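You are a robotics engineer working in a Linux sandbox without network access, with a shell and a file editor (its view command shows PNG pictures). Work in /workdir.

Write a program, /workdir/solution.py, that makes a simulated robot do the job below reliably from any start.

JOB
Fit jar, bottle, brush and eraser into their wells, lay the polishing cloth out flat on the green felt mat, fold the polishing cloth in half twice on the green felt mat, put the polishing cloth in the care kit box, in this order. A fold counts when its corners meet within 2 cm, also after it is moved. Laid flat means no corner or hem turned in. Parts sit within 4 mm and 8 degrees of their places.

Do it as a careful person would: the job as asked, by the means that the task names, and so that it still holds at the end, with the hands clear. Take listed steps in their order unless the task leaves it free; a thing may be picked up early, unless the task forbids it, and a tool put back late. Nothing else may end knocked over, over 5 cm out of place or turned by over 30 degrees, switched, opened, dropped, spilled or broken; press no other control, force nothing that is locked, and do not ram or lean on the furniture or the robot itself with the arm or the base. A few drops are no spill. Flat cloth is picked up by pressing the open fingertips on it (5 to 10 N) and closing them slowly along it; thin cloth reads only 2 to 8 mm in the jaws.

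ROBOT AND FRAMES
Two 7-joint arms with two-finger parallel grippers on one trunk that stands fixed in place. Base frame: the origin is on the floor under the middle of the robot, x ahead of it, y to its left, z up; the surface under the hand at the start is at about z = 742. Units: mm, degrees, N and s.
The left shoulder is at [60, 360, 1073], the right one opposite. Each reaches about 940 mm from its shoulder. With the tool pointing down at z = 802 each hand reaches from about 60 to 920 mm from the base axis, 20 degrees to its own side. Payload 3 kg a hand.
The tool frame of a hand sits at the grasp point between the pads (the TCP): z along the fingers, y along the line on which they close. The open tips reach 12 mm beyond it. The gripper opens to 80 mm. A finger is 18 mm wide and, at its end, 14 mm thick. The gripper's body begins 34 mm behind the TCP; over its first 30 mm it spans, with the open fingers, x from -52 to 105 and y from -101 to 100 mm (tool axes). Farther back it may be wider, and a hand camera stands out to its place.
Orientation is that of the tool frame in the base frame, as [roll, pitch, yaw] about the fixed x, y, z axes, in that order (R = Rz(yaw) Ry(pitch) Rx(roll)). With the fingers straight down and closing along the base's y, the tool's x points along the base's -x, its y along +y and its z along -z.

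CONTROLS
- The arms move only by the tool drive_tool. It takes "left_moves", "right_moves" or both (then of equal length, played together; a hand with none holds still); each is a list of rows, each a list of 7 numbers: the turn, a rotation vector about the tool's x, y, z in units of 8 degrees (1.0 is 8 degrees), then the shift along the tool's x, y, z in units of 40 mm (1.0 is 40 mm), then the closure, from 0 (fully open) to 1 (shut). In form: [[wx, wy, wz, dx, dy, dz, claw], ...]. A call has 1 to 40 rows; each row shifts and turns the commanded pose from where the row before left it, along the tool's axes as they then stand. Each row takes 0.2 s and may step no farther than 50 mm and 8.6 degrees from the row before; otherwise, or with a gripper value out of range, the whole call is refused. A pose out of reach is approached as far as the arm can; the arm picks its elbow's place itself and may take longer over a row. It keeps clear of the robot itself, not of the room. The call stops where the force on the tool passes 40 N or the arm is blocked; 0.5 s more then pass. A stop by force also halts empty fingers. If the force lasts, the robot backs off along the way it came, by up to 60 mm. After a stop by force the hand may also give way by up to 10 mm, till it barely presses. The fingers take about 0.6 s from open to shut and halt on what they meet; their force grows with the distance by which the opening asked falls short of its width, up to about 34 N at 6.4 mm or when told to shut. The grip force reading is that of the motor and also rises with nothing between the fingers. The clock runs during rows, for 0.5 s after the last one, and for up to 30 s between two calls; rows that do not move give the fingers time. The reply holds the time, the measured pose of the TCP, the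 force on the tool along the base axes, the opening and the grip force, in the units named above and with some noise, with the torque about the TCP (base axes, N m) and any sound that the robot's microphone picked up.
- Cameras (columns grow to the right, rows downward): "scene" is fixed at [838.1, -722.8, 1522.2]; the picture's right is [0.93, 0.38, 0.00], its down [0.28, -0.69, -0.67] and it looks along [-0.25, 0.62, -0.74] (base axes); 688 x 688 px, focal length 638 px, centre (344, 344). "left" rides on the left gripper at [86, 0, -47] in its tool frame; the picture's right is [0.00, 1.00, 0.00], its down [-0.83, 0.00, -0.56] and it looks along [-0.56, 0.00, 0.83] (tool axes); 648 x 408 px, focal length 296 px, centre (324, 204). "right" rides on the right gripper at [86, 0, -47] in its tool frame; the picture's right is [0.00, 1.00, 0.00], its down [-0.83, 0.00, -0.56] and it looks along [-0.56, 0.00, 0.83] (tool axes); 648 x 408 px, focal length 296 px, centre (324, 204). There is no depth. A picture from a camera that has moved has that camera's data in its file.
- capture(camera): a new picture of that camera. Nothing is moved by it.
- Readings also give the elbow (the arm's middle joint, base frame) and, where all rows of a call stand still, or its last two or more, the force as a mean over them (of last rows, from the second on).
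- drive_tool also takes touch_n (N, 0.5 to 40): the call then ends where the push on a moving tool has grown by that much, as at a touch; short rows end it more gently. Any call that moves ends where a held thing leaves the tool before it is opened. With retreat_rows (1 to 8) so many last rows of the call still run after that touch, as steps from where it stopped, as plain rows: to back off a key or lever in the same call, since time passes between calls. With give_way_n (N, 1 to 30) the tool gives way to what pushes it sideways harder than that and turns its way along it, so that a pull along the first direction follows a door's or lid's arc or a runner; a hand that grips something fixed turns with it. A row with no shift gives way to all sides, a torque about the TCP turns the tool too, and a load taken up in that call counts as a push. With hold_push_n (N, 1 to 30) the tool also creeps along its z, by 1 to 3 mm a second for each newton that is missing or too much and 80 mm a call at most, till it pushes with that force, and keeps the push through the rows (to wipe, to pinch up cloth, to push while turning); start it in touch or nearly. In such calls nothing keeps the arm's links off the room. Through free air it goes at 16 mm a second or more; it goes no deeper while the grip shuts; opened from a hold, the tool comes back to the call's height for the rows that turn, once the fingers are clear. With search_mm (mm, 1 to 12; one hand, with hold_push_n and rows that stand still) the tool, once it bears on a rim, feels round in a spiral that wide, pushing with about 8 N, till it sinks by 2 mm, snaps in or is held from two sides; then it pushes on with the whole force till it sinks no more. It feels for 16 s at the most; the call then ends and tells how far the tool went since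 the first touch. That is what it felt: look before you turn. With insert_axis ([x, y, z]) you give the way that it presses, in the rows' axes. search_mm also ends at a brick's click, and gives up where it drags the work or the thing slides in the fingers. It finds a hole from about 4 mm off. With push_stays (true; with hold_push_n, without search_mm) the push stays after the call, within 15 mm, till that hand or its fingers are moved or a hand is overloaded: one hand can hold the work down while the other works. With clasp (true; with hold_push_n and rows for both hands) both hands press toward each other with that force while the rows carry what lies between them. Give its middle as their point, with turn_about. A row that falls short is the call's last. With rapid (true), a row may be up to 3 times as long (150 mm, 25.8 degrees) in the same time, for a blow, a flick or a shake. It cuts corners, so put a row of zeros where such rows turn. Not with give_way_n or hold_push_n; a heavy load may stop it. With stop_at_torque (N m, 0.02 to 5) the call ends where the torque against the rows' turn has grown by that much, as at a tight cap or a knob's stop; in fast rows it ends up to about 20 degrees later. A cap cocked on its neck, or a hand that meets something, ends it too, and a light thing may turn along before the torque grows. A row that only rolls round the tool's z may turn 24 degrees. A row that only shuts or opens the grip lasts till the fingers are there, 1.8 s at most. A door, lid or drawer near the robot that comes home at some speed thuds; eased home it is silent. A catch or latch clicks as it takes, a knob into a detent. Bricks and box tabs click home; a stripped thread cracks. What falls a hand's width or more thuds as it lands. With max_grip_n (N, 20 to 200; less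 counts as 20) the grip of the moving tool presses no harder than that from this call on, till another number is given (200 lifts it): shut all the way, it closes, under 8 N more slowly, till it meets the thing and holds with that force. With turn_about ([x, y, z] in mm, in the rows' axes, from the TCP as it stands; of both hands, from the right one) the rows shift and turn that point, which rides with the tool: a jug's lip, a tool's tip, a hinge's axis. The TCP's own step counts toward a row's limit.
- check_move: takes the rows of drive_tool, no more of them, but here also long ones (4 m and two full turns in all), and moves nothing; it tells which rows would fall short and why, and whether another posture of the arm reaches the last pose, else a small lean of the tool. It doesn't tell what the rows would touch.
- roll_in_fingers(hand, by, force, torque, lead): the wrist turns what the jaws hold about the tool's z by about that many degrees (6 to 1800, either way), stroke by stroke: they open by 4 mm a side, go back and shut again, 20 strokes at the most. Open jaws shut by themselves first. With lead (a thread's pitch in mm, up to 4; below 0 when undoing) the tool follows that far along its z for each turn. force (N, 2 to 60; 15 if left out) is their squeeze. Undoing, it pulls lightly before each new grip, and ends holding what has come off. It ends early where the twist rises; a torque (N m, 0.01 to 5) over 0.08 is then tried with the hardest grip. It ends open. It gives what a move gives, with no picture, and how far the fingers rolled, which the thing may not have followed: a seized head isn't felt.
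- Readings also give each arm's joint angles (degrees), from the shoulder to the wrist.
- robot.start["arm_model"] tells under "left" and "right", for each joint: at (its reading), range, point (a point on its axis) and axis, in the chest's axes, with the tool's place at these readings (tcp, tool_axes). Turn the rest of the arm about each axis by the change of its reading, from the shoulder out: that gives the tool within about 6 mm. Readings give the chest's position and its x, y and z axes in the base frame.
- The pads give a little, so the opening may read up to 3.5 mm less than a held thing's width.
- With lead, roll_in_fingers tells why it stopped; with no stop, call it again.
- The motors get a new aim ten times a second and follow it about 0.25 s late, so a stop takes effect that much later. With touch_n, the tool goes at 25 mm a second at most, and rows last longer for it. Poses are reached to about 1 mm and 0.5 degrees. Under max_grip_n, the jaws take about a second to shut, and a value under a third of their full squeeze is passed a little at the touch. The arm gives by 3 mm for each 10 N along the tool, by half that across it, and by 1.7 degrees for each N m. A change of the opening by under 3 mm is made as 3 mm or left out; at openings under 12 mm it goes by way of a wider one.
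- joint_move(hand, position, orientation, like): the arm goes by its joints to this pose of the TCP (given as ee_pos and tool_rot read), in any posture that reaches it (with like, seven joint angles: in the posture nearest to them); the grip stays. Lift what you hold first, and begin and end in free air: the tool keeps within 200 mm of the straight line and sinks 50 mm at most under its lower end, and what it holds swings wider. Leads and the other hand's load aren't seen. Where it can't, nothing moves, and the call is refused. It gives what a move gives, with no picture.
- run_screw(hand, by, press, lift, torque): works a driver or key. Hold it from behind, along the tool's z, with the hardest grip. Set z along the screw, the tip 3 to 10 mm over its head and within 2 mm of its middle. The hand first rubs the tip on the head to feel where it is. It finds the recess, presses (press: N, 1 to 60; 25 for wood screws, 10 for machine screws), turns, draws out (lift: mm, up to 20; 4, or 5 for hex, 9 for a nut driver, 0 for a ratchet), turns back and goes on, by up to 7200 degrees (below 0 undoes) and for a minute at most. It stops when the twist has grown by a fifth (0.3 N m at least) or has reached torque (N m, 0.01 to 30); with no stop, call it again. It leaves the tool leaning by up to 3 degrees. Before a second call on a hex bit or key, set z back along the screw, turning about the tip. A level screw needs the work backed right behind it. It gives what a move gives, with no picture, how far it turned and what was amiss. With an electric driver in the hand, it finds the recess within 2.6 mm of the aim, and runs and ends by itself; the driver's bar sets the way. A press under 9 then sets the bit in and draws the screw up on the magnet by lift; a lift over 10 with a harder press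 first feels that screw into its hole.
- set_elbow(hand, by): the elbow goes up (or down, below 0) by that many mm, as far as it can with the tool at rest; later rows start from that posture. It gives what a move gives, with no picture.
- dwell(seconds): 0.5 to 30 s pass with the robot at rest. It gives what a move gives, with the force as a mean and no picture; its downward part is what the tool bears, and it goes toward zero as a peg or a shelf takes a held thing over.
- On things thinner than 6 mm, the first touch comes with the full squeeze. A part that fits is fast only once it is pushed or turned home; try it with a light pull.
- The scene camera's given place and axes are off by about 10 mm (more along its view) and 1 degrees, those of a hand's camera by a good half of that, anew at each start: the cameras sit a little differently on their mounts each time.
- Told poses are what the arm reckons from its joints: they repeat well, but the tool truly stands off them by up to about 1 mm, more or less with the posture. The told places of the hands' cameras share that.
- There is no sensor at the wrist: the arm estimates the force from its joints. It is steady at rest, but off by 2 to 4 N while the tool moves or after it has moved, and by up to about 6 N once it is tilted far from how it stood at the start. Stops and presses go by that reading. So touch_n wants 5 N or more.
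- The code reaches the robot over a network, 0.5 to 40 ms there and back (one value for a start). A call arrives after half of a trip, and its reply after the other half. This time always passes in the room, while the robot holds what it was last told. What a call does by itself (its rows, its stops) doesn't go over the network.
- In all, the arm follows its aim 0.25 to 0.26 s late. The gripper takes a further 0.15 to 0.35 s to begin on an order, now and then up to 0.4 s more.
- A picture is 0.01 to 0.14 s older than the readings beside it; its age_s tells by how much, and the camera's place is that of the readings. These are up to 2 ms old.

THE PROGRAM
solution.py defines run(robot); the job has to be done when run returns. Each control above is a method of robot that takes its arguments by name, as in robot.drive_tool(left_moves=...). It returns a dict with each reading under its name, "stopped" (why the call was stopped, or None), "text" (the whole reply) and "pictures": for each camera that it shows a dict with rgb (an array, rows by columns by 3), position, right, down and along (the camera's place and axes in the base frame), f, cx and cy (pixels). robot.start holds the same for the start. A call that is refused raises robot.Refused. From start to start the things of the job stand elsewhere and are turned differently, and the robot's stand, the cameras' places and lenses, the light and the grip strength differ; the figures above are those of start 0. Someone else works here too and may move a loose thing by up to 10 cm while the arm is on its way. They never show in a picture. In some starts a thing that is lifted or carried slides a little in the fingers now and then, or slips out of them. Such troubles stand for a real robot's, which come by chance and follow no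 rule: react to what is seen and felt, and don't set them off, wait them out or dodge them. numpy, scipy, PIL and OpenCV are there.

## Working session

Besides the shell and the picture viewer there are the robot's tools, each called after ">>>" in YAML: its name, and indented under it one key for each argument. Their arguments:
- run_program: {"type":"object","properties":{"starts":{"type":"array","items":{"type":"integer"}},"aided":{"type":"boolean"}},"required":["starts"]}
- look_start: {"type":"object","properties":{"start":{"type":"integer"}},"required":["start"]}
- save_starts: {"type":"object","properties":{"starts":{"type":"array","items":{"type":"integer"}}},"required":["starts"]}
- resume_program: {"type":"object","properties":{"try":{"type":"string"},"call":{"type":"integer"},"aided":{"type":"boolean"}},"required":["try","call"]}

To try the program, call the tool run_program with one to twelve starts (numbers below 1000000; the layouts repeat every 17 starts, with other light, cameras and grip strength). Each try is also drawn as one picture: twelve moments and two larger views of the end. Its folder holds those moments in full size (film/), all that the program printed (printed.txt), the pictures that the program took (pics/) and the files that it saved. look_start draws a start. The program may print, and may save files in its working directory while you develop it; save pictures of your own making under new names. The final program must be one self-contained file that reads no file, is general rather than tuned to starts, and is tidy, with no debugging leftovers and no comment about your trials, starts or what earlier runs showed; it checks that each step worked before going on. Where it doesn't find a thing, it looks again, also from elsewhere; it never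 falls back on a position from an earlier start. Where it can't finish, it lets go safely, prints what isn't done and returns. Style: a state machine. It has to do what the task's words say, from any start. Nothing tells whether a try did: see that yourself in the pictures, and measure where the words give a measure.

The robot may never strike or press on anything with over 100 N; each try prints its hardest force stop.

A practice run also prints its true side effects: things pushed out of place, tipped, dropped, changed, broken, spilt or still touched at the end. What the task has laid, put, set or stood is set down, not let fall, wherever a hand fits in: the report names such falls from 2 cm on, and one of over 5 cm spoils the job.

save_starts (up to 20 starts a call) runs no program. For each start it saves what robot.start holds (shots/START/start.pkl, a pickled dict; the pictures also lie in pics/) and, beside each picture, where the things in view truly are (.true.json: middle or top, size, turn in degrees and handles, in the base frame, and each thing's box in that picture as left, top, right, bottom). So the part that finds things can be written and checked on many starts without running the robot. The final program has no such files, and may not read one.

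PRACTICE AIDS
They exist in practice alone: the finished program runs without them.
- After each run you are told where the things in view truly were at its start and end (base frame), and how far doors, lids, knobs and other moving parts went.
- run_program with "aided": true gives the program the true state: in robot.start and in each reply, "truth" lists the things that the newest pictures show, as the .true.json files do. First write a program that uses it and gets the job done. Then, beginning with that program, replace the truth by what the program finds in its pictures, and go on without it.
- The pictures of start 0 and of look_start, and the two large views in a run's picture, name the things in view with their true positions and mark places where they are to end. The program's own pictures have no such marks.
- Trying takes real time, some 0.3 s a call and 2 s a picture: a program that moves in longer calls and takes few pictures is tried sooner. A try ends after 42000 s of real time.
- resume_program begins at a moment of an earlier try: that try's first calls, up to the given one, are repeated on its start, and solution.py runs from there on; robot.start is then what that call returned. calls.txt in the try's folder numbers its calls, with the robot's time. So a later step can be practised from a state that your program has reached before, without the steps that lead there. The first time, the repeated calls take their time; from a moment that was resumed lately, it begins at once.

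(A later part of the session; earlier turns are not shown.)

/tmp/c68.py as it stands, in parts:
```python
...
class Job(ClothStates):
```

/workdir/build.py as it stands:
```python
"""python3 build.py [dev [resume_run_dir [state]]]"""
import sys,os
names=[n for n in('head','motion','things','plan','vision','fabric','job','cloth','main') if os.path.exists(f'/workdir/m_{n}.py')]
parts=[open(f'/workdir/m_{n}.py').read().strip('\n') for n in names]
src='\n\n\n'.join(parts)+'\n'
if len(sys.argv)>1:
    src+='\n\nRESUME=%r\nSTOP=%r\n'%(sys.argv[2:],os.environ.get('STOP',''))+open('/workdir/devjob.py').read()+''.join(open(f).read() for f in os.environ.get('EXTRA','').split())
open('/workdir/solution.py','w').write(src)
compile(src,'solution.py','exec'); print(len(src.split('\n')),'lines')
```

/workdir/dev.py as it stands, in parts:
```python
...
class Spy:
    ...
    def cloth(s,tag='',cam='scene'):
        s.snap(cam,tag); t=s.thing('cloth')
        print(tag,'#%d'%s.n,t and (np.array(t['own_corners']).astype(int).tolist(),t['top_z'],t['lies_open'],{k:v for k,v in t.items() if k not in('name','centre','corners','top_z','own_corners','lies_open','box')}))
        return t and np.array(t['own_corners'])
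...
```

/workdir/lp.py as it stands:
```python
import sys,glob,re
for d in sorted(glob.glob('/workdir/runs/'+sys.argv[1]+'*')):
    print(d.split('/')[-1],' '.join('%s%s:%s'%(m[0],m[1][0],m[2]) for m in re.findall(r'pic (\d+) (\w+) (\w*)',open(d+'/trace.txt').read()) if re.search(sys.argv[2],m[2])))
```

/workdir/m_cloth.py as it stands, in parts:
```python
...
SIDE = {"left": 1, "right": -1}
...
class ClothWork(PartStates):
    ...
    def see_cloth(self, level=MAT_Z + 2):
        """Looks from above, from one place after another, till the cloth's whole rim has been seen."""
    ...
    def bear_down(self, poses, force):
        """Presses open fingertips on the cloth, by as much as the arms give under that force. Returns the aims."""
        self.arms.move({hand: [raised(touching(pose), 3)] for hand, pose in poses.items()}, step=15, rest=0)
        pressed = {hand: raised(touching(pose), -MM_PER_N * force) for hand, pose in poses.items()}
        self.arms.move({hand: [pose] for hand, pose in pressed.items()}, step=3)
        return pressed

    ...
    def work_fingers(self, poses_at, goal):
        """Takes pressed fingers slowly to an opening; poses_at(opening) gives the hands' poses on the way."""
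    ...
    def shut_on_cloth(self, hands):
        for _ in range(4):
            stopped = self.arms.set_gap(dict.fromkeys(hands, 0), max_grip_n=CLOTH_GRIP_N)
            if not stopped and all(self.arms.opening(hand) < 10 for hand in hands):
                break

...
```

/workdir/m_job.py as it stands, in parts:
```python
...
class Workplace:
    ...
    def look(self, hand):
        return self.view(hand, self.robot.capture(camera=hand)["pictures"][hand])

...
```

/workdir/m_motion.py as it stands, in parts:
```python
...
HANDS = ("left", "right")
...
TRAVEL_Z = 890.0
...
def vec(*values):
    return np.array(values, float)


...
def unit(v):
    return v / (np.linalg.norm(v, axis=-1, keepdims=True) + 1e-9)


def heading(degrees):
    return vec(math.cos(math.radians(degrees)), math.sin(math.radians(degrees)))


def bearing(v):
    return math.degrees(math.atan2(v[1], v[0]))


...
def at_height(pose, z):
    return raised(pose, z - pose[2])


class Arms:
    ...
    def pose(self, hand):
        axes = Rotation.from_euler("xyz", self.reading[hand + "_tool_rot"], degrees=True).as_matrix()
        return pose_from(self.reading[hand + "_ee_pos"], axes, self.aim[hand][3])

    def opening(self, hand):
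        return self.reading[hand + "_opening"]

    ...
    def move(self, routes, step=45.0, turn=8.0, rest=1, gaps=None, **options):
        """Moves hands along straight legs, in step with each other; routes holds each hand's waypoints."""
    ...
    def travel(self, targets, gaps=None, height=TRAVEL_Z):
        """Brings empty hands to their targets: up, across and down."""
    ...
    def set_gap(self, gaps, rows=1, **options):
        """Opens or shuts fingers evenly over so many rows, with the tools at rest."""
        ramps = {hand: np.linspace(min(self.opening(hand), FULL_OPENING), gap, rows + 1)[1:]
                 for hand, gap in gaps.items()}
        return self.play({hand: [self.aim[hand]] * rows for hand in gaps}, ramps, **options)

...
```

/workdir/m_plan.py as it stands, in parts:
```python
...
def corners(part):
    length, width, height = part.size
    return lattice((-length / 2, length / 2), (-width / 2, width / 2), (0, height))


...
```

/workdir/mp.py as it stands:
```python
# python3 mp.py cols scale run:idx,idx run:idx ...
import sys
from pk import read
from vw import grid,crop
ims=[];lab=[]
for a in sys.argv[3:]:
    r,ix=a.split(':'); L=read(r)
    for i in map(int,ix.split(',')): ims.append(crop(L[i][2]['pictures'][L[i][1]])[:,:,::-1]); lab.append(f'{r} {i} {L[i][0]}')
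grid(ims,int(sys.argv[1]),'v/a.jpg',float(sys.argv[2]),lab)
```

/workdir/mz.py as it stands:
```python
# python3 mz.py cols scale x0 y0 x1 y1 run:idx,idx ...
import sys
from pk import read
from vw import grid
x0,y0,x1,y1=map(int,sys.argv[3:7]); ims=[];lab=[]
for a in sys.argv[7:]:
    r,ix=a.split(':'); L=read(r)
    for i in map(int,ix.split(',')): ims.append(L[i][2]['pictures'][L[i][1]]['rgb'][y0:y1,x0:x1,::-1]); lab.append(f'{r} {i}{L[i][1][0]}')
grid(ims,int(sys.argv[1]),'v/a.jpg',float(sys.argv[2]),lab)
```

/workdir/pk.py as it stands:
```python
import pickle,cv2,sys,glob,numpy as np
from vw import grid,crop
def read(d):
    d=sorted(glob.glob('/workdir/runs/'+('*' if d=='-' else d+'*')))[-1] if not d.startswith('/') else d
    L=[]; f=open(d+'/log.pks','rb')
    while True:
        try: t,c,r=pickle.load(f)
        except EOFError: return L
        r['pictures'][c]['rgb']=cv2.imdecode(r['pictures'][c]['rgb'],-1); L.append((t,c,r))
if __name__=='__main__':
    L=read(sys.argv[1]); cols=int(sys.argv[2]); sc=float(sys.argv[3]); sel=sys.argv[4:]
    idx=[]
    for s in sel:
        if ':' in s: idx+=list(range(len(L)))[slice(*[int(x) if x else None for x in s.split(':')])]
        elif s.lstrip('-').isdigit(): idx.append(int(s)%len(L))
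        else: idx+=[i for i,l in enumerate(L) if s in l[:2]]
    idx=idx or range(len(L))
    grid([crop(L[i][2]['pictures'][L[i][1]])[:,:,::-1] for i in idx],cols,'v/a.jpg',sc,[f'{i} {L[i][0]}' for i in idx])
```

```bash
cd /workdir && sed -n '/def pinch/,$p' old_cloth1.txt | head -150
```

```text
    def pinch(self, poses, fold):
        """Presses the open fingertips on the cloth and closes them along it. Returns whether both hands hold."""
        arms = self.arms
        touch = MAT_Z + 14.5 + fold.pitch / 10
        arms.move({hand: [at_height(pose, touch + 3)] for hand, pose in poses.items()}, step=15)
        pressed = {hand: at_height(pose, touch - 0.55 * fold.force) for hand, pose in poses.items()}
        arms.move({hand: [pose] for hand, pose in pressed.items()}, step=3)
        for gap in (34, 18, 0):
            for _ in range(5):
                now = max(arms.opening(hand) for hand in poses)
                gaps = np.linspace(now, gap, 1 + max(1, round((now - gap) / 5)))[1:] if gap else [0]
                if gap and now < gap + 3:
                    break
                if not arms.play({hand: [pressed[hand]] * len(gaps) for hand in poses}, dict.fromkeys(poses, gaps),
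                                 max_grip_n=CLOTH_GRIP_N):
                    break
                arms.move({hand: [pressed[hand]] for hand in poses}, gaps={hand: arms.opening(hand) for hand in poses})
        arms.gap.update(dict.fromkeys(poses, 0.0))
        return all(least < arms.opening(hand) < 12 for hand, least in zip(HANDS, fold.least))

    def fold(self, fold):
        """Folds the cloth across its length. Returns whether the hands held it to the end."""
        cloth, arms = self.cloth, self.arms
        near_left, near_right, far_right, far_left = cloth.corners(cloth.yaw)
        yaw = bearing(far_left + far_right - near_left - near_right)
        middle = (near_left + near_right + far_right + far_left) / 4
        poses = {}
        for hand, side, inset in zip(HANDS, (1, -1), fold.insets):
            point, _ = cloth.edge(yaw + 90 * side, length=40)
            point += heading(yaw) * ((middle - point) @ heading(yaw)) - side * inset * heading(yaw + 90)
            poses[hand] = vec(*point, MAT_Z + 45, yaw - 90 * side, fold.pitch, -side * fold.force / 32)
        apart = {hand: pose - vec(*heading(pose[3]) * 50, 0, 0, 0, 0) for hand, pose in poses.items()}
        arms.travel({hand: at_height(pose, TRAVEL_Z) for hand, pose in apart.items()}, dict.fromkeys(HANDS, fold.gap))
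        if not all(self.cloth_stayed(hand, 8) for hand in HANDS):
            return None
        arms.move({hand: [poses[hand]] for hand in HANDS}, step=30)
        held = self.pinch(poses, fold)

        def waypoints(rows):
            return {hand: [vec(*(poses[hand][:2] - heading(yaw) * way), z, *poses[hand][3:5], side * lean)
                           for way, z, lean in rows] for hand, side in zip(HANDS, (1, -1))}

        if held:
            held = not arms.move(waypoints(fold.path[:-6 if fold.pitch else 3]), step=22, rest=2)
            held = not arms.move(waypoints(fold.path[-6 if fold.pitch else 3:]), step=15, rest=0) and held
        arms.set_gap(dict.fromkeys(HANDS, 22))
        lean = fold.path[-1][2] * held
        arms.move({hand: [arms.aim[hand] + vec(*heading(yaw) * -lean, 40, 0, 0, 0)] for hand in HANDS}, step=15, rest=0)
        arms.move({hand: [at_height(apart[hand], TRAVEL_Z)] for hand in HANDS}, rest=0)
        self.cloth.centre = middle - heading(yaw) * 70 * held
        return held

    def fold_once(self):
        if self.fold(FIRST_FOLD) is None:
            return self.study_cloth
        return self.turn_strip

    def turn_strip(self):
        """Turns the once folded cloth a quarter, so that its open side faces left."""
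        cloth = self.see_cloth()
        yaw = cloth.yaw
        self.slide_cloth(vec(*cloth.centre, yaw), vec(*self.home, 90))
        self.cloth.centre = self.home
        return self.fold_twice

    def fold_twice(self):
        self.see_cloth()
        if self.fold(SECOND_FOLD) is None:
            return self.fold_twice
        return self.turn_packet

    def turn_packet(self):
        """Turns the folded cloth a quarter, so that its last fold faces the box."""
        cloth = self.see_cloth()
        tray = self.box((*TRAY_CENTRE, 0))
        self.slide_cloth(vec(*cloth.centre, cloth.yaw), vec(tray[0], max(tray[1] + 250, -60), 90))
        return self.stow_cloth

    def stow_cloth(self):
        cloth, arms = self.see_cloth(), self.arms
        point, facing = cloth.edge(RIGHT + cloth.yaw)
        tray = self.box((*TRAY_CENTRE, 0))

        def at(way, z, lean=0):
            return vec(*(point + heading(facing) * way), z, facing + 90, 0, lean)

        self.bring("right", at(-12, TRAVEL_Z), 34)
        self.look("right")
        arms.go("right", at(-12, 790), rest=0)
        arms.go("right", at(-12, 762), step=8)
        gaps = np.linspace(34, 14, 5)[1:]
        arms.play({"right": [at(3 - gap / 2, 762) for gap in gaps]}, {"right": gaps})
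        arms.play({"right": [at(-1, 762)]}, {"right": 0}, max_grip_n=CLOTH_GRIP_N)
        arms.set_gap({"right": 0})
        self.look("right")

        def over_tray(way, z):
            return vec(*self.box((TRAY_CENTRE[0], -way, 0))[:2], z, self.box.yaw, 0, 25)

        arms.go("right", at(0, 790), at(20, 825, 10), over_tray(-65, 825), over_tray(13, 820), over_tray(58, 800),
                over_tray(73, 786), step=15)
        arms.set_gap({"right": 20})
        arms.go("right", over_tray(88, 820), step=15)
        self.cloth.centre = tray[:2]
        return self.check_all

    def check_all(self):
        self.see_cloth(TRAY_FLOOR + 3)
        return None


PRESSING_HAND = np.vstack([HAND_BODY, finger_points(FULL_OPENING)])
```

```bash
cd /workdir && python3 - <<'E'
import glob,re,os
seen=set()
for d in sorted(glob.glob('runs/0[0-5]*'))[:52]:
    r=os.path.basename(d)
    if not os.path.exists(d+'/solution.py'): continue
    s=open(d+'/solution.py').read()
    names=[m for m in re.findall(r'^def (\w+\(.*?\)):',s,re.M) if m not in seen]; seen|=set(names)
    com=[c[:100] for c in re.findall(r'#\s*(.*)',s) if c not in seen]; seen|=set(re.findall(r'#\s*(.*)',s))
    p=open(d+'/printed.txt').read().strip().split('\n')
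    print(r[:3],[n[:60] for n in names][-4:] or '',com[-3:] or '','|',p[-1][:110])
E
```

```text
002 ['run(robot)']  | KeyError: 'clock'
003   | {'stopped': None, 'text': 'right hand would fall short: row 1 (row 1: the arm is stretched; short by 57.0 mm a
004 ['aim(target,dist,yaw,pitch)']  | snap scene  real 1.2
005   | snap scene  real 0.8
006   | end #104 ([[623, 332, 744], [550, 220, 743], [834, 187, 743], [899, 280, 749]], 774.0, 0.39, {})
007   | released #22 ([[569, -13, 743], [534, -107, 743], [773, -32, 743], [795, 35, 755]], 778.0, 0.34, {})
008   | up3 #15 ([[623, 336, 743], [550, 220, 743], [834, 187, 743], [899, 280, 749]], 773.0, 0.39, {})
009   | up2 #16 ([[592, 425, 873], [545, 300, 743], [830, 191, 743], [763, 463, 741]], 906.0, 0.55, {})
010   | both #22 ([[525, 440, 877], [527, 261, 743], [810, 230, 756], [629, 408, 744]], 883.0, 0.41, {})
011   | pinch {'left': (0.0, 756.8)}
012   | free #19 ([[532, 133, 744], [547, -67, 743], [797, 55, 743], [825, 132, 748]], 776.0, 0.59, {})
013   | free #18 ([[535, 374, 744], [526, 75, 743], [815, 74, 743], [828, 378, 746]], 759.0, 0.97, {})
014 ['sides(C)']  | fold1 #35 ([[690, 158, 743], [688, -147, 745], [692, -142, 746], [692, 164, 745]], 763.0, 0.51, {})
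015   | fold2 #20 ([[615, 105, 743], [593, -121, 743], [664, 4, 743], [690, 11, 743]], 786.0, 0.31, {})
016   | up #18 ([[681, 41, 743], [687, -4, 769], [688, -10, 774], [692, 23, 766]], 921.0, 0.12, {})
017   | [251.4, 220.0, 36.4, 5.4, 33.7, 255.3]
018   | 4.0
019   | [59.7, 19.2, 51.5, 4.5, 49.1, 60.8]
020   | [75.5, 14.1, 57.3, 10.6, 65.0, 68.9]
021   | [82.8, 59.4, 37.2, 93.3, 127.0, 42.1]
022   | [66.9, 49.2, 17.9, 6.7, 17.9, 66.8]
023   | [53.3, 52.0, 26.9, 16.3, 11.4, 65.0]
024   | [17.9, 22.0, 22.3, 21.4, 23.5, 34.3]
025   | [304.3, 6.5, 305.2, 6.6, 299.2, 310.4]
026   | [49.6, 5.4, 63.3, 23.9, 45.3, 68.0]
027   | [85.2, 6.8, 17.7, 79.3, 79.1, 19.5]
028   | [111.3, 5.8, 45.2, 64.3, 106.9, 48.7]
029   | 3.6 3.2
030   | [49.7, 52.4, 20.6, 9.2, 14.8, 57.8]
031   | hang #19 ([[751, 55, 777], [753, 37, 743], [787, 69, 779], [746, 51, 776]], 926.0, 0.13, {})
032   | hang #25 ([[679, -115, 743], [778, -29, 746], [782, 40, 759], [755, 33, 757]], 911.0, 0.16, {})
033   | hang #20 ([[755, 57, 777], [762, 41, 775], [762, 40, 780], [729, 50, 791]], 931.0, 0.12, {})
034   | [11.0, 4.2, 45.5, 38.1, 8.6, 47.0]
035   | hang #25 ([[767, 47, 776], [791, 23, 743], [778, 54, 777], [741, 48, 775]], 924.0, 0.12, {})
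036   | hang #29 ([[776, 61, 759], [791, 55, 761], [781, 65, 777], [760, 70, 775]], 928.0, 0.11, {})
037   | 4.6 2.0
038   | 2.8 2.0
039   | 2.2 2.8
040   | 4.2 3.6
041   | 4.6 4.0
042   | 3.6 2.2
043   | 3.2 3.6
044   | [16.1, 2.4, 22.3, 5.5, 18.2, 20.3]
045   | [13.9, 3.3, 17.2, 7.3, 11.4, 19.9]
046   | [14.5, 4.2, 15.9, 6.4, 11.4, 19.4]
047   | [12.1, 11.2, 8.7, 6.4, 9.0, 16.4]
048   | [9.2, 24.1, 32.9, 29.8, 22.4, 38.7]
049   | [7.3, 13.3, 28.9, 19.5, 14.5, 26.7]
050   | [10.8, 11.2, 8.1, 3.7, 8.8, 12.9]
051   | [5.2, 13.6, 8.6, 19.3, 13.0, 21.3]
052   | real 539.3497369289398
052   | real 407.68169236183167
```

```bash
cd /workdir && for r in 015 018 024 030; do echo "#### $r"; sed -n '/^def run/,$p' runs/${r}_*/solution.py | cut -c1-220 | head -32; grep -v snap runs/${r}_*/printed.txt | cut -c1-150 | tail -6; done
```

```text
#### 015
def run(robot):
    r=Spy(robot); a=Arms(r)
    try:
        C=r.cloth('0')[:,:2]
        L=(C[0]+C[3])/2; R=(C[1]+C[2])/2; u=unit(L-R); d=vec(-u[1],u[0]); yaw=bearing(u)-90
        h='right'
        a.go('left',vec(500,400,1000,-45,-15,0))
        P=vec(*((L+R)/2+d*72),0,yaw,0,0)
        a.go(h,at_height(P,900))
        pinch(a,{h:P},gap=44,rows=1,still=3,low=762); r.cloth('pinched'); r.snap(h)
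        if a.opening(h)<.5: return
        def one(*pts,**k): a.go(h,*[vec(*(P[:2]-u*s),z,*P[3:]) for s,z in pts],**k)
        one((0,830),(-50,900),step=25,rest=2); r.cloth('hang'); r.snap(h)
        one((-20,880),(40,830),step=20,rest=0); r.cloth('half')
        one((100,785),(130,765),step=20,rest=0); r.cloth('down'); r.snap(h)
        a.set_gap({h:20}); lift(a,h,by=50)
        a.go(h,vec(580,-50,950,0,-20,0),gap=80); r.cloth('fold2',h); r.snap('scene')
    finally: r.save()
pinch {'right': (2.0, 756.3)}
pinched #7 ([[689, 154, 743], [687, -140, 747], [695, -121, 744], [689, 150, 745]], 768.0, 0.46, {})
hang #10 ([[689, 156, 743], [603, -115, 750], [676, 32, 753], [694, 54, 747]], 903.0, 0.25, {})
half #13 ([[670, 159, 743], [600, -114, 754], [676, 38, 747], [690, 65, 743]], 833.0, 0.3, {})
down #15 ([[615, 102, 743], [593, -122, 743], [662, 0, 743], [681, 11, 743]], 795.0, 0.29, {})
fold2 #20 ([[615, 105, 743], [593, -121, 743], [664, 4, 743], [690, 11, 743]], 786.0, 0.31, {})
#### 018
def run(robot):
    r=Spy(robot); a=Arms(r)
    try:
        C=r.cloth('0')[:,:2]
        L=(C[0]+C[3])/2; R=(C[1]+C[2])/2; u=unit(L-R); d=vec(-u[1],u[0]); yaw=bearing(u)-90
        h='right'
        P=vec(*((L+R)/2+d*45),0,yaw,0,0)
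        a.go(h,at_height(P,800),gap=80)
        a.go(h,at_height(P,760),step=15)
        for F in (3,6,10,20):
            a.play({h:[a.aim[h]]*4},hold_push_n=F); r.cloth(f'F{F}',h)
            slide(a,{h:P+vec(*d*20,0,0,0,0)},F,step=5); r.cloth('out',h)
            slide(a,{h:P},F,step=5); r.cloth('back',h)
        for g0,g1 in[(80,60),(60,40),(40,20),(20,0)]:
            a.play({h:[a.aim[h]]*5},{h:np.linspace(g0,g1,6)[1:]},hold_push_n=20); r.cloth(str(g1),h)
        a.set_gap({h:0}); print(a.opening(h))
    finally: r.save()
back #27 ([[682, 159, 743], [681, -146, 745], [684, -142, 745], [685, 165, 745]], 763.0, 0.51, {})
60 #29 ([[688, 148, 743], [688, -134, 745], [690, -130, 746], [691, 153, 745]], 768.0, 0.49, {})
40 #31 ([[692, 137, 743], [689, -124, 745], [692, -120, 746], [695, 142, 745]], 784.0, 0.45, {})
20 #33 ([[695, 128, 743], [691, -112, 745], [694, -108, 745], [698, 133, 745]], 794.0, 0.41, {})
0 #35 ([[698, 120, 743], [689, -108, 745], [692, -103, 745], [701, 125, 745]], 797.0, 0.39, {})
4.0
#### 024
def run(robot):
    r=Spy(robot); a=Arms(r)
    try:
        C=r.cloth('0')[:,:2]
        L=(C[0]+C[3])/2; R=(C[1]+C[2])/2; u=unit(L-R); d=vec(-u[1],u[0]); yaw=bearing(u)-90
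        M=(L+R)/2+u*2
        P={'left':vec(*(M+d*22),0,yaw-180,20,-.6),'right':vec(*(M+d*127),0,yaw,20,.4)}
        gather3(a,r,P,force=16); r.cloth('pinched'); r.snap('left'); r.snap('right')
        P={h:vec(*a.pose(h)[:3],*P[h][3:]) for h in HANDS}
        def both(*pts,**k): a.move({h:[vec(*(P[h][:2]+u*s),z,*P[h][3:]) for s,z in pts] for h in HANDS},**k)
        both((0,800),step=20); sync(a,*HANDS); r.cloth('800')
        both((0,860),(-30,900),(-80,905),step=25,rest=2); r.cloth('hang'); r.snap('left'); r.snap('right')
        both((-70,885),(-20,860),(10,840),(55,800),(80,782),(95,772),step=15,rest=0); r.cloth('down'); r.snap('left')
        a.set_gap({h:40 for h in HANDS},rows=1); both((115,820),step=20)
        a.move({'left':[vec(500,400,950,-45,0,0)],'right':[vec(580,-80,900,80,10,0)]},gaps={'left':80,'right':80})
        a.go('right',vec(600,0,950,0,-20,0),gap=80); print(spread(r.cloth('fold2','right'))); r.snap('scene')
    finally: r.save()
pinched #11 ([[560, 72, 743], [813, 65, 747], [795, 72, 745], [567, 74, 745]], 782.0, 0.41, {})
800 #15 ([[568, 63, 743], [799, 71, 747], [780, 77, 745], [579, 64, 745]], 823.0, 0.38, {})
hang #17 ([[757, 57, 760], [793, 61, 759], [783, 69, 778], [746, 60, 775]], 928.0, 0.12, {})
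down #21 ([[707, 59, 743], [719, 72, 746], [698, 81, 745], [686, 64, 743]], 796.0, 0.25, {})
fold2 #27 ([[707, 59, 743], [719, 72, 746], [699, 81, 745], [686, 63, 743]], 780.0, 0.3, {})
[17.9, 22.0, 22.3, 21.4, 23.5, 34.3]
#### 030
def run(robot):
    r=Spy(robot); a=Arms(r)
    try:
        u=heading(177.7)
        P={h:a.pose(h) for h in HANDS}
        for h in HANDS: P[h][4:]=20,0; a.gap[h]=0
        def both(*pts,**k): a.move({h:[vec(*(P[h][:2]+u*s),z,*P[h][3:]) for s,z in pts] for h in HANDS},**k)
        both((0,860),(-30,900),(-80,905),step=25,rest=2); r.cloth('hang'); r.snap('left'); r.snap('right')
        both((-70,885),(-20,860),(10,840),(55,800),(80,782),(95,772),step=15,rest=0); r.cloth('down'); r.snap('left')
        a.set_gap({h:40 for h in HANDS},rows=1); both((115,820),step=20)
        a.move({'left':[vec(500,400,950,-45,0,0)],'right':[vec(580,-80,900,80,10,0)]},gaps={'left':80,'right':80})
        a.go('right',vec(600,0,950,0,-20,0),gap=80); print(spread(r.cloth('fold2','right'))); r.snap('scene')
    finally: r.save()
hang #2 ([[759, 65, 775], [771, 40, 743], [783, 74, 780], [754, 65, 775]], 928.0, 0.11, {})
down #6 ([[692, 66, 745], [735, 40, 746], [699, 78, 745], [683, 67, 743]], 796.0, 0.26, {})
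fold2 #12 ([[692, 67, 745], [735, 42, 746], [699, 80, 744], [683, 67, 743]], 779.0, 0.31, {})
[49.7, 52.4, 20.6, 9.2, 14.8, 57.8]
```

```bash
cd /workdir && grep -n "^== fold_twice\|^== turn_strip" runs/074_start86/trace.txt; cat > x3.py <<'E'

def show(self,tag,*hands):
    SPY.tag=tag; SPY.known.pop('polishing cloth',None)
    for h in hands: self.look(h)
    print(tag,SPY.known.get('polishing cloth'),[self.arms.opening(h) for h in HANDS])
def exp(self):
    arms=self.arms; cloth=self.see_cloth(); print('strip',SPY.known.get('polishing cloth'))
    nl,nr,fr,fl=cloth.corners(cloth.yaw)
    yaw=bearing(fl+fr-nl-nr); u=heading(yaw); across=unit(fr-fl)
    pts={'left':fl+across*22,'right':fr-across*28}
    D=38; F=10; L=np.linalg.norm((fl+fr-nl-nr)/2)
    def at(way,z,lean): return {h:vec(*(pts[h]-u*way),z,yaw-90*SIDE[h],20,SIDE[h]*lean) for h in HANDS}
    first=at(D-26,TRAVEL_Z,-3)
    arms.travel({h:p-vec(*heading(p[3])*50,0,0,0,0) for h,p in first.items()},dict.fromkeys(HANDS,52))
    arms.move({h:[at_height(p,790)] for h,p in first.items()},step=30)
    z=self.bear_down(first,F)['left'][2]
    show(self,'pressed',*HANDS)
    self.work_fingers(lambda gap:at(D-gap/2,z,-3),34)
    show(self,'half',*HANDS)
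    self.work_fingers(lambda gap:at(D-gap/2,z,-3),14)
    show(self,'gathered',*HANDS)
    arms.move({h:[p] for h,p in at(D-3,757.5,-3).items()},step=4)
    self.shut_on_cloth(HANDS)
    show(self,'shut',*HANDS)
    def follow(*rows,**k): arms.move({h:[at(*r)[h] for r in rows] for h in HANDS},**k)
    follow((D+10,785,0),(L/2-30,835,10),step=15)
    show(self,'up',*HANDS)
    follow((L/2+20,835,20),(L-75,795,25),(L-42,778,25),step=15)
    show(self,'down',*HANDS)
    arms.set_gap(dict.fromkeys(HANDS,24))
    show(self,'open',*HANDS)
    follow((L-10,800,25),(L,830,25),step=12)
    self.cloth.centre=self.cloth.centre-u*70
    self.arms.move({h:[at_height(arms.aim[h],TRAVEL_Z)-vec(*heading(arms.aim[h][3])*50,0,0,0,0)] for h in HANDS},rest=0)
    self.see_cloth(); print('end',SPY.known.get('polishing cloth'))
Job.exp=exp
E
EXTRA=x3.py python3 build.py dev 074_start86 exp
```

```text
411:== turn_strip  (after call 197)
423:== fold_twice  (after call 205)
1770 lines
```

>>> resume_program:
  try: "074_start86"
  call: 205
  aided: true

```text
start 86: the program ran to its end; ended at 329 s after 51 calls; force stops 0; side effects: none; picture: runs/075_start86/film.png
truly, at the start (base frame, mm): shoe cream jar middle [771.0, 137.0, 763.0], turned 8.0 degrees; sole wash bottle middle [644.0, 92.0, 788.0], turned 176.0 degrees; polish brush middle [727.0, -63.0, 760.0], turned -42.0 degrees; suede eraser middle [636.0, -26.0, 758.0], turned 113.0 degrees; polishing cloth middle [732.0, 289.0, 753.0], its own corners [[635.0, 385.0, 744.0], [553.0, 282.0, 743.0], [834.0, 224.0, 743.0], [907.0, 314.0, 749.0]], 39% lying open; green felt mat top [710.0, 35.0, 742.0], turned 90.0 degrees; care kit box top [616.0, -270.0, 746.0], turned -90.0 degrees; care kit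 box middle [655.0, -270.0, 755.0], turned -90.0 degrees
truly, at the end (base frame, mm): shoe cream jar middle [758.0, -206.0, 771.0], turned -4.0 degrees; sole wash bottle middle [758.0, -263.0, 796.0], turned 175.0 degrees; polish brush middle [773.0, -330.0, 768.0], turned -90.0 degrees; suede eraser middle [735.0, -330.0, 766.0], turned 90.0 degrees; polishing cloth middle [598.0, 26.0, 748.0], its own corners [[520.0, 94.0, 743.0], [547.0, 88.0, 749.0], [539.0, 100.0, 747.0], [513.0, 100.0, 744.0]], 27% lying open; green felt mat top [710.0, 35.0, 742.0], turned 90.0 degrees; care kit box top [616.0, -271.0, 746.0], turned -90.0 degrees; number one cube middle [580.0, 590.0, 754.0], turned -96.0 degrees; harbour style block middle [642.0, 595.0, 754.0], turned -87.0 degrees; dune style block middle [580.0, 680.0, 754.0], turned -90.0 degrees; care kit box middle [655.0, -271.0, 755.0], turned -90.0 degrees; number zero cube middle [642.0, 680.0, 754.0], turned -82.0 degrees
exp strip ([[521, 97, 743], [824, 91, 744], [819, 93, 745], [514, 103, 744]], None, 0.51, 762.0)
pressed ([[521, 97, 743], [824, 91, 744], [819, 93, 745], [514, 103, 744]], None, 0.51, 762.0) [51.8, 51.4]
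half ([[523, 94, 743], [823, 92, 745], [818, 94, 747], [517, 100, 744]], None, 0.51, 762.0) [35.1, 33.3]
gathered ([[524, 93, 743], [794, 81, 750], [791, 85, 761], [517, 99, 744]], None, 0.48, 762.0) [12.6, 13.7]
shut ([[520, 94, 743], [788, 81, 750], [785, 86, 760], [513, 99, 744]], None, 0.48, 763.0) [10.0, 4.8]
up ([[520, 94, 743], [702, 89, 821], [700, 95, 832], [513, 99, 744]], None, 0.36, 833.0) [2.2, 1.9]
down ([[520, 94, 743], [559, 95, 765], [554, 100, 775], [513, 100, 744]], None, 0.27, 781.0) [2.2, 1.9]
open ([[520, 94, 743], [553, 93, 762], [545, 100, 765], [513, 100, 744]], None, 0.28, 787.0) [24.4, 24.1]
end ([[520, 94, 743], [547, 88, 749], [539, 100, 747], [513, 100, 744]], None, 0.27, 771.0)
```

```bash
cd /workdir; python3 lp.py 075 .; python3 mp.py 4 0.6 075_start86:1,2,3,4,5,6,7,8,9,10,11,12,13,14,15; grep -v truth runs/075_start86/trace.txt | cut -c1-235 | sed -n 8,34p
```

```text
075_start86 0r:exp 1l:pressed 2r:pressed 3l:half 4r:half 5l:gathered 6r:gathered 7l:shut 8r:shut 9l:up 10r:up 11l:down 12r:down 13l:open 14r:open 15r:open
#6 t=282.6 real 6 n=5   | l [814.3, 69.4, 789.0] [-176.9, 19.9, 87.8] F[-0.1, 1.0, -1.0] o51.8 g0 | r [814.0, -38.4, 798.4] [177.0, 20.0, -92.4] F[-0.3, 0.1, 1.1] o51.4 g0 right hand out of reach, approached as far as the arm can: row 
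#7 t=283.3 real 2 n=3   | l [814.4, 69.6, 780.8] [-177.0, 19.9, 87.8] F[-0.8, -0.4, -0.4] o51.8 g0 | r [812.7, -37.7, 792.4] [177.0, 20.0, -92.4] F[-0.3, -0.4, 1.4] o51.4 g0 right hand out of reach, approached as far as the arm can: ro
#8 t=285.2 real 6 n=15   | l [813.9, 69.9, 770.0] [-177.0, 19.9, 87.8] F[0.2, 1.2, -0.8] o51.8 g0 | r [811.2, -37.9, 781.6] [177.0, 20.0, -92.4] F[-0.7, 0.4, 0.6] o51.4 g0 right hand out of reach, approached as far as the arm can: row 
#9 pic 1 left pressed
#10 pic 2 right pressed
#11 t=286.5 real 9 n=4 {'max_grip_n': 200}  | l [812.5, 69.9, 758.2] [-177.2, 19.9, 87.9] F[-5.5, 2.8, 8.4] o47.0 g0 | r [810.1, -37.0, 777.5] [177.0, 20.0, -92.4] F[-0.4, 0.2, 0.1] o47.7 g0 right hand out of reach, approached as far a
#12 t=287.3 real 8 n=2   | l [812.5, 69.9, 758.2] [-177.3, 19.9, 87.9] F[-3.9, 1.6, 6.2] o47.0 g0 | r [809.5, -36.9, 772.2] [177.0, 20.0, -92.4] F[-0.1, -0.4, -0.2] o47.7 g0 left hand out of reach, approached as far as the arm can: row
#13 t=288.5 real 12 n=3 {'max_grip_n': 200}  | l [812.1, 70.2, 758.0] [-177.4, 20.2, 87.6] F[4.0, 0.4, 10.2] o44.0 g3 | r [808.6, -37.3, 768.5] [177.2, 19.5, -92.3] F[-1.0, 0.3, 1.0] o43.7 g0 right hand out of reach, approached as far 
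#14 t=289.4 real 8 n=2   | l [812.0, 70.3, 758.1] [-177.2, 20.1, 87.5] F[-2.4, 3.3, 15.0] o42.9 g0 | r [807.8, -36.5, 764.8] [177.2, 19.8, -92.3] F[-0.8, 0.6, 0.0] o43.7 g0 right hand out of reach, approached as far as the arm can: row
#15 t=290.6 real 11 n=2 {'max_grip_n': 200}  | l [807.9, 70.2, 757.9] [-177.2, 19.9, 87.7] F[8.5, -0.3, 11.4] o39.6 g2 | r [807.3, -35.0, 759.3] [177.3, 19.8, -92.3] F[-0.8, 0.4, 0.2] o38.5 g0 right hand out of reach, approached as far
#16 t=292.1 real 13 n=2   | l [808.0, 70.2, 757.9] [-177.2, 19.8, 87.7] F[2.9, 2.3, 15.6] o39.2 g1 | r [806.9, -34.6, 758.8] [177.4, 19.8, -92.3] F[-3.2, -0.7, 4.0] o38.5 g0 right hand out of reach, approached as far as the arm can: ro
#17 t=293.7 real 16 n=1 {'max_grip_n': 200} stopped in row 1 (left hand): the held thing left the tool; the commanded pose is now the measured one | l [806.3, 70.5, 758.1] [-176.9, 20.1, 87.5] F[-1.6, -0.9, 4.6] o32.6 g0 | r [807.8, -3
#18 t=295.3 real 17 n=2   | l [805.4, 70.6, 758.2] [-177.0, 20.1, 87.5] F[1.3, 0.3, 5.1] o31.8 g0 | r [806.9, -33.5, 758.7] [177.5, 20.1, -92.0] F[1.4, 0.1, 6.8] o27.0 g2
#19 t=296.5 real 11 n=1 {'max_grip_n': 200}  | l [805.9, 70.3, 758.1] [-177.1, 20.1, 87.5] F[0.9, 0.9, 5.8] o35.1 g0 | r [806.8, -33.3, 758.6] [177.6, 20.0, -92.1] F[-4.7, -2.4, 9.0] o33.3 g0
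#20 pic 3 left half
#21 pic 4 right half
#22 t=298.2 real 21 n=4 {'max_grip_n': 200} stopped in row 4 (right hand): the held thing left the tool; the commanded pose is now the measured one | l [797.1, 69.4, 759.1] [-177.4, 20.1, 87.5] F[1.0, 0.6, 0.2] o14.1 g2 | r [798.6, -31
#23 t=299.6 real 19 n=2   | l [797.3, 69.8, 758.3] [-177.1, 20.4, 87.7] F[1.0, -0.3, 8.2] o12.6 g3 | r [797.8, -32.2, 759.1] [177.4, 20.3, -92.2] F[1.1, 1.1, 10.9] o10.7 g2
#24 t=300.8 real 14 n=1 {'max_grip_n': 200}  | l [797.3, 69.8, 758.3] [-177.1, 20.4, 87.7] F[0.7, -0.1, 8.4] o12.6 g3 | r [798.7, -32.1, 758.7] [177.1, 20.3, -92.3] F[1.4, 0.8, 10.6] o13.7 g0
#25 pic 5 left gathered
#26 pic 6 right gathered
#27 t=301.9 real 12 n=3   | l [792.2, 69.8, 758.5] [-177.0, 20.3, 87.7] F[2.2, 1.2, 3.7] o12.6 g2 | r [794.3, -32.6, 759.3] [177.0, 20.2, -92.4] F[3.1, 0.8, 3.6] o13.3 g0
#28 t=303.4 real 18 n=1 {'max_grip_n': 20}  | l [791.9, 70.1, 758.9] [-177.1, 20.2, 87.5] F[1.2, 1.3, 3.3] o10.0 g18 | r [794.1, -32.4, 759.7] [177.5, 19.9, -92.1] F[2.2, 0.5, 5.6] o4.4 g30
#29 t=304.1 real 8 n=1 {'max_grip_n': 20}  | l [792.0, 69.9, 758.8] [-177.1, 20.2, 87.6] F[0.2, 2.1, 3.4] o10.0 g18 | r [794.0, -32.3, 759.6] [177.5, 19.9, -92.1] F[2.3, 0.4, 5.6] o4.8 g20
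#30 t=304.9 real 8 n=1 {'max_grip_n': 20}  | l [792.0, 69.9, 758.8] [-177.1, 20.2, 87.6] F[0.5, 2.1, 3.4] o10.0 g18 | r [794.1, -32.3, 759.6] [177.5, 19.9, -92.0] F[2.2, 0.4, 5.7] o4.8 g20
#31 t=305.6 real 6 n=1 {'max_grip_n': 20}  | l [792.0, 69.9, 758.8] [-177.1, 20.2, 87.6] F[0.4, 2.1, 3.5] o10.0 g18 | r [794.1, -32.3, 759.6] [177.5, 19.9, -92.0] F[2.2, 0.3, 5.6] o4.8 g19
#32 pic 7 left shut
```

View /workdir/v/a.jpg

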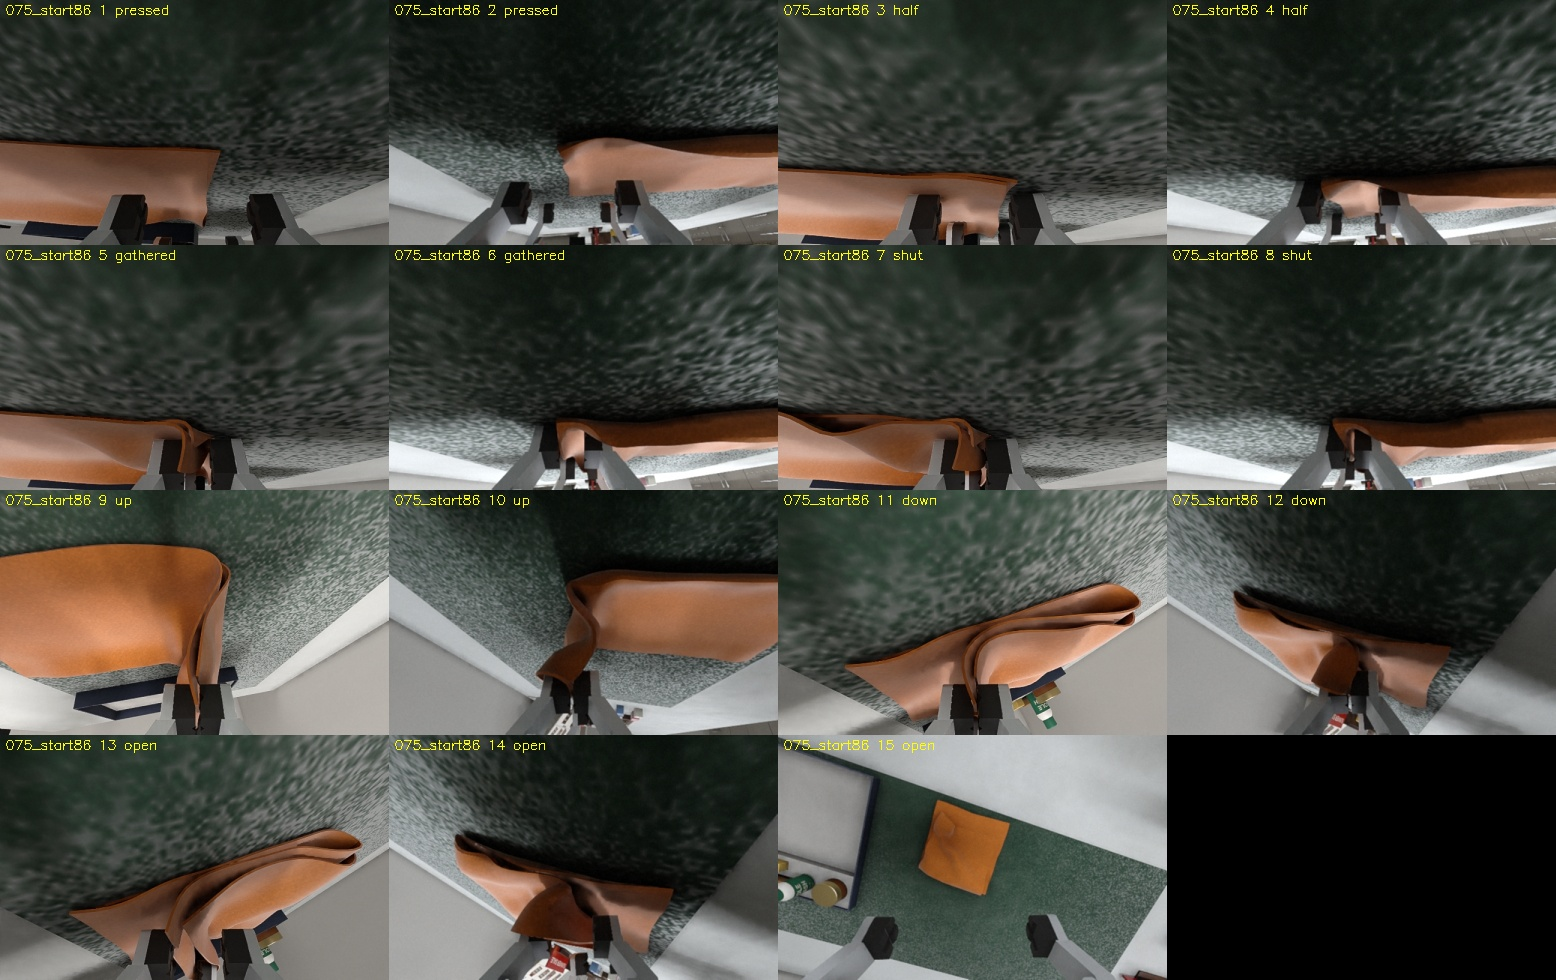

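```bash
cd /workdir && cat > x4.py <<'E'

def show(self,tag,*hands):
    SPY.tag=tag; SPY.known.pop('polishing cloth',None)
    for h in hands: self.look(h)
    t=SPY.known.get('polishing cloth'); print(tag,t and t[0],t and t[-1],[self.arms.opening(h) for h in HANDS],self.arms.pose('left')[:3].round())
def squeeze(self,D,F,insets=(22,28),lean=3,pitch=20,hard=200):
    arms=self.arms; cloth=self.see_cloth(); print('strip D',D,'F',F,insets,SPY.known.get('polishing cloth')[0])
    nl,nr,fr,fl=cloth.corners(cloth.yaw)
    yaw=bearing(fl+fr-nl-nr); u=heading(yaw); across=unit(nr-nl)
    pts={'left':nl+across*insets[0],'right':nr-across*insets[1]}
    L=np.linalg.norm((fl+fr-nl-nr)/2)
    def at(way,z,lean): return {h:vec(*(pts[h]+u*way),z,yaw-90*SIDE[h],pitch,SIDE[h]*lean) for h in HANDS}
    G=D+10
    first=at(D-G/2,TRAVEL_Z,lean)
    arms.travel({h:p-vec(*heading(p[3])*50,0,0,0,0) for h,p in first.items()},dict.fromkeys(HANDS,G))
    arms.move({h:[at_height(p,790)] for h,p in first.items()},step=30)
    z=self.bear_down(first,F)['left'][2]
    self.work_fingers(lambda gap:at(D-gap/2,z,lean),16)
    show(self,'gathered',*HANDS)
    arms.move({h:[p] for h,p in at(D-6,758.5,lean).items()},step=4)
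    for _ in range(3):
        if not arms.set_gap(dict.fromkeys(HANDS,0),max_grip_n=hard): break
    show(self,'shut',*HANDS)
    def follow(*rows,**k): arms.move({h:[at(*r)[h] for r in rows] for h in HANDS},**k)
    return follow,L,u
def retreat(self):
    arms=self.arms
    arms.move({h:[at_height(arms.aim[h],TRAVEL_Z)-vec(*heading(arms.aim[h][3])*50,0,0,0,0)] for h in HANDS},rest=0)
E
cat > x3.py <<'E'
def exp(self):
    arms=self.arms
    for D,F in ((38,10),(28,10),(48,10),(38,20)):
        follow,L,u=squeeze(self,D,F)
        follow((D+5,790,0),step=12)
        show(self,'up',*HANDS)
        follow((10,765,0),step=12)
        arms.set_gap(dict.fromkeys(HANDS,30))
        follow((10,800,0),step=12)
        retreat(self)
    self.see_cloth(); print('end',SPY.known.get('polishing cloth'))
Job.exp=exp
E
EXTRA="x4.py x3.py" python3 build.py dev 074_start86 exp
```

```text
1774 lines
```

>>> resume_program:
  try: "074_start86"
  call: 205
  aided: true

```text
start 86: the program ran to its end; ended at 405 s after 106 calls; force stops 2, the hardest at 58 N; side effects: none; picture: runs/076_start86/film.png
truly, at the start (base frame, mm): shoe cream jar middle [771.0, 137.0, 763.0], turned 8.0 degrees; sole wash bottle middle [644.0, 92.0, 788.0], turned 176.0 degrees; polish brush middle [727.0, -63.0, 760.0], turned -42.0 degrees; suede eraser middle [636.0, -26.0, 758.0], turned 113.0 degrees; polishing cloth middle [732.0, 289.0, 753.0], its own corners [[635.0, 385.0, 744.0], [553.0, 282.0, 743.0], [834.0, 224.0, 743.0], [907.0, 314.0, 749.0]], 39% lying open; green felt mat top [710.0, 35.0, 742.0], turned 90.0 degrees; care kit box top [616.0, -270.0, 746.0], turned -90.0 degrees; care kit box middle [655.0, -270.0, 755.0], turned -90.0 degrees
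truly, at the end (base frame, mm): shoe cream jar middle [758.0, -206.0, 771.0], turned -4.0 degrees; sole wash bottle middle [758.0, -263.0, 796.0], turned 175.0 degrees; polish brush middle [773.0, -330.0, 768.0], turned -90.0 degrees; suede eraser middle [735.0, -330.0, 766.0], turned 90.0 degrees; polishing cloth middle [566.0, 33.0, 745.0], its own corners [[419.0, 100.0, 741.0], [721.0, 100.0, 745.0], [703.0, 122.0, 743.0], [408.0, 95.0, 741.0]], 53% lying open; green felt mat top [710.0, 35.0, 742.0], turned 90.0 degrees; care kit box top [616.0, -271.0, 746.0], turned -90.0 degrees; number one cube middle [580.0, 590.0, 754.0], turned -96.0 degrees; harbour style block middle [642.0, 595.0, 754.0], turned -87.0 degrees; dune style block middle [580.0, 680.0, 754.0], turned -90.0 degrees; care kit box middle [655.0, -271.0, 755.0], turned -90.0 degrees; number zero cube middle [642.0, 680.0, 754.0], turned -82.0 degrees
exp strip D 38 F 10 (22, 28) [[521, 97, 743], [824, 91, 744], [819, 93, 745], [514, 103, 744]]
gathered [[534, 97, 746], [814, 90, 744], [810, 91, 745], [532, 99, 748]] 762.0 [13.3, 13.3] [546.  80. 758.]
shut [[538, 99, 747], [809, 93, 744], [807, 94, 745], [537, 100, 749]] 763.0 [6.7, 10.0] [546.  79. 760.]
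up [[556, 111, 775], [809, 93, 744], [807, 94, 745], [556, 102, 781]] 797.0 [5.2, 3.7] [557.  79. 790.]
strip D 28 F 10 (22, 28) [[492, 105, 742], [791, 81, 744], [789, 82, 745], [491, 99, 744]]
gathered [[502, 102, 743], [791, 81, 744], [787, 86, 745], [510, 93, 755]] 771.0 [14.4, 14.4] [514.  80. 758.]
shut [[519, 103, 743], [791, 81, 744], [787, 87, 745], [516, 74, 772]] 775.0 [2.6, 4.4] [517.  80. 759.]
up [[530, 102, 774], [791, 81, 744], [787, 87, 745], [527, 73, 803]] 807.0 [2.6, 4.1] [527.  79. 790.]
strip D 48 F 10 (22, 28) [[481, 102, 741], [785, 83, 744], [776, 94, 745], [469, 95, 741]]
gathered [[523, 94, 748], [781, 82, 744], [772, 96, 744], [499, 89, 748]] 771.0 [16.3, 15.2] [511.  71. 759.]
shut [[526, 99, 744], [782, 82, 744], [772, 96, 744], [514, 89, 746]] 777.0 [6.3, 8.1] [516.  72. 759.]
up [[529, 99, 775], [782, 82, 744], [773, 96, 744], [527, 86, 777]] 808.0 [3.3, 3.3] [527.  71. 789.]
strip D 38 F 20 (22, 28) [[447, 102, 741], [753, 92, 745], [735, 115, 743], [439, 97, 741]]
gathered [[451, 101, 749], [739, 94, 745], [721, 117, 743], [452, 95, 747]] 768.0 [18.9, 16.6] [469.  75. 756.]
shut [[475, 103, 752], [740, 94, 745], [723, 117, 743], [473, 98, 747]] 777.0 [4.4, 3.0] [474.  75. 762.]
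up [[485, 103, 782], [740, 94, 745], [723, 117, 743], [484, 98, 777]] 809.0 [4.1, 3.0] [485.  76. 792.]
end ([[419, 100, 741], [721, 100, 745], [703, 122, 743], [408, 95, 741]], None, 0.53, 761.0)
```

```bash
cd /workdir; python3 lp.py 076 .; python3 mz.py 6 0.9 180 180 470 408 076_start86:1,3,5,2,4,6,8,10,12,9,11,13,15,17,19,16,18,20,22,24,26,23,25,27; grep -v truth runs/076_start86/trace.txt | cut -c1-235 | sed -n 7,20p
```

```text
076_start86 0r:exp 1l:gathered 2r:gathered 3l:shut 4r:shut 5l:up 6r:up 7r:up 8l:gathered 9r:gathered 10l:shut 11r:shut 12l:up 13r:up 14r:up 15l:gathered 16r:gathered 17l:shut 18r:shut 19l:up 20r:up 21r:up 22l:gathered 23r:gathered 24l:shut 25r:shut 26l:up 27r:up 28r:up
#5 t=280.3 real 4 n=13   | l [530.3, 130.5, 889.3] [177.0, 19.7, 87.7] F[1.1, -0.4, -2.2] o49.6 g0 | r [526.4, -72.3, 890.3] [-176.8, 20.0, -92.4] F[1.6, -0.2, 0.9] o49.6 g0
#6 t=281.8 real 2 n=5   | l [527.1, 81.1, 789.7] [177.0, 19.7, 87.8] F[0.6, 0.4, -0.5] o49.6 g0 | r [528.8, -22.0, 790.0] [-176.8, 19.9, -92.4] F[0.1, -0.2, 1.2] o49.6 g0
#7 t=282.7 real 3 n=2   | l [527.8, 81.0, 761.4] [177.0, 19.7, 87.7] F[-0.2, 0.7, -0.8] o49.6 g0 | r [528.9, -22.4, 761.5] [-176.8, 20.0, -92.4] F[0.4, 0.1, 0.9] o49.6 g0
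#8 t=284.5 real 13 n=4   | l [527.9, 81.2, 757.8] [177.2, 20.1, 87.8] F[-3.2, 0.5, 11.7] o47.4 g1 | r [528.1, -22.2, 758.1] [-177.4, 19.9, -92.4] F[-4.1, -1.9, 13.0] o47.7 g2
#9 t=286.8 real 17 n=6 {'max_grip_n': 200} stopped in row 6 (right hand): the held thing left the tool; the commanded pose is now the measured one | l [544.4, 80.4, 758.6] [176.7, 19.9, 87.5] F[-0.3, 0.2, 3.1] o14.1 g0 | r [544.0, -21.
#10 t=288.2 real 12 n=2   | l [546.2, 79.6, 758.3] [176.7, 20.2, 87.5] F[-0.3, 0.5, 10.7] o13.3 g2 | r [545.8, -21.7, 758.5] [-176.5, 20.0, -92.2] F[-2.9, 1.4, 12.5] o13.3 g5
#11 pic 1 left gathered
#12 pic 2 right gathered
#13 t=289.4 real 9 n=3   | l [546.5, 79.7, 758.9] [177.1, 20.2, 87.6] F[0.1, 0.8, 1.1] o12.9 g1 | r [546.3, -22.8, 758.9] [-176.9, 20.0, -92.3] F[-0.6, 2.1, 1.8] o13.3 g4
#14 t=291.0 real 11 n=1 {'max_grip_n': 200}  | l [546.4, 79.4, 759.7] [177.0, 20.2, 87.6] F[-0.4, -0.6, 2.7] o6.7 g17 | r [546.3, -22.5, 759.2] [-176.8, 20.0, -92.3] F[-0.3, 2.0, 1.2] o10.0 g31
#15 pic 3 left shut
#16 pic 4 right shut
#17 t=292.9 real 15 n=4   | l [556.6, 79.3, 790.4] [180.0, 20.2, 87.6] F[-1.1, -1.6, -1.1] o5.2 g31 | r [556.9, -23.4, 790.1] [-179.6, 20.1, -92.0] F[-0.6, 2.7, -1.3] o3.7 g11
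#18 pic 5 left up
```

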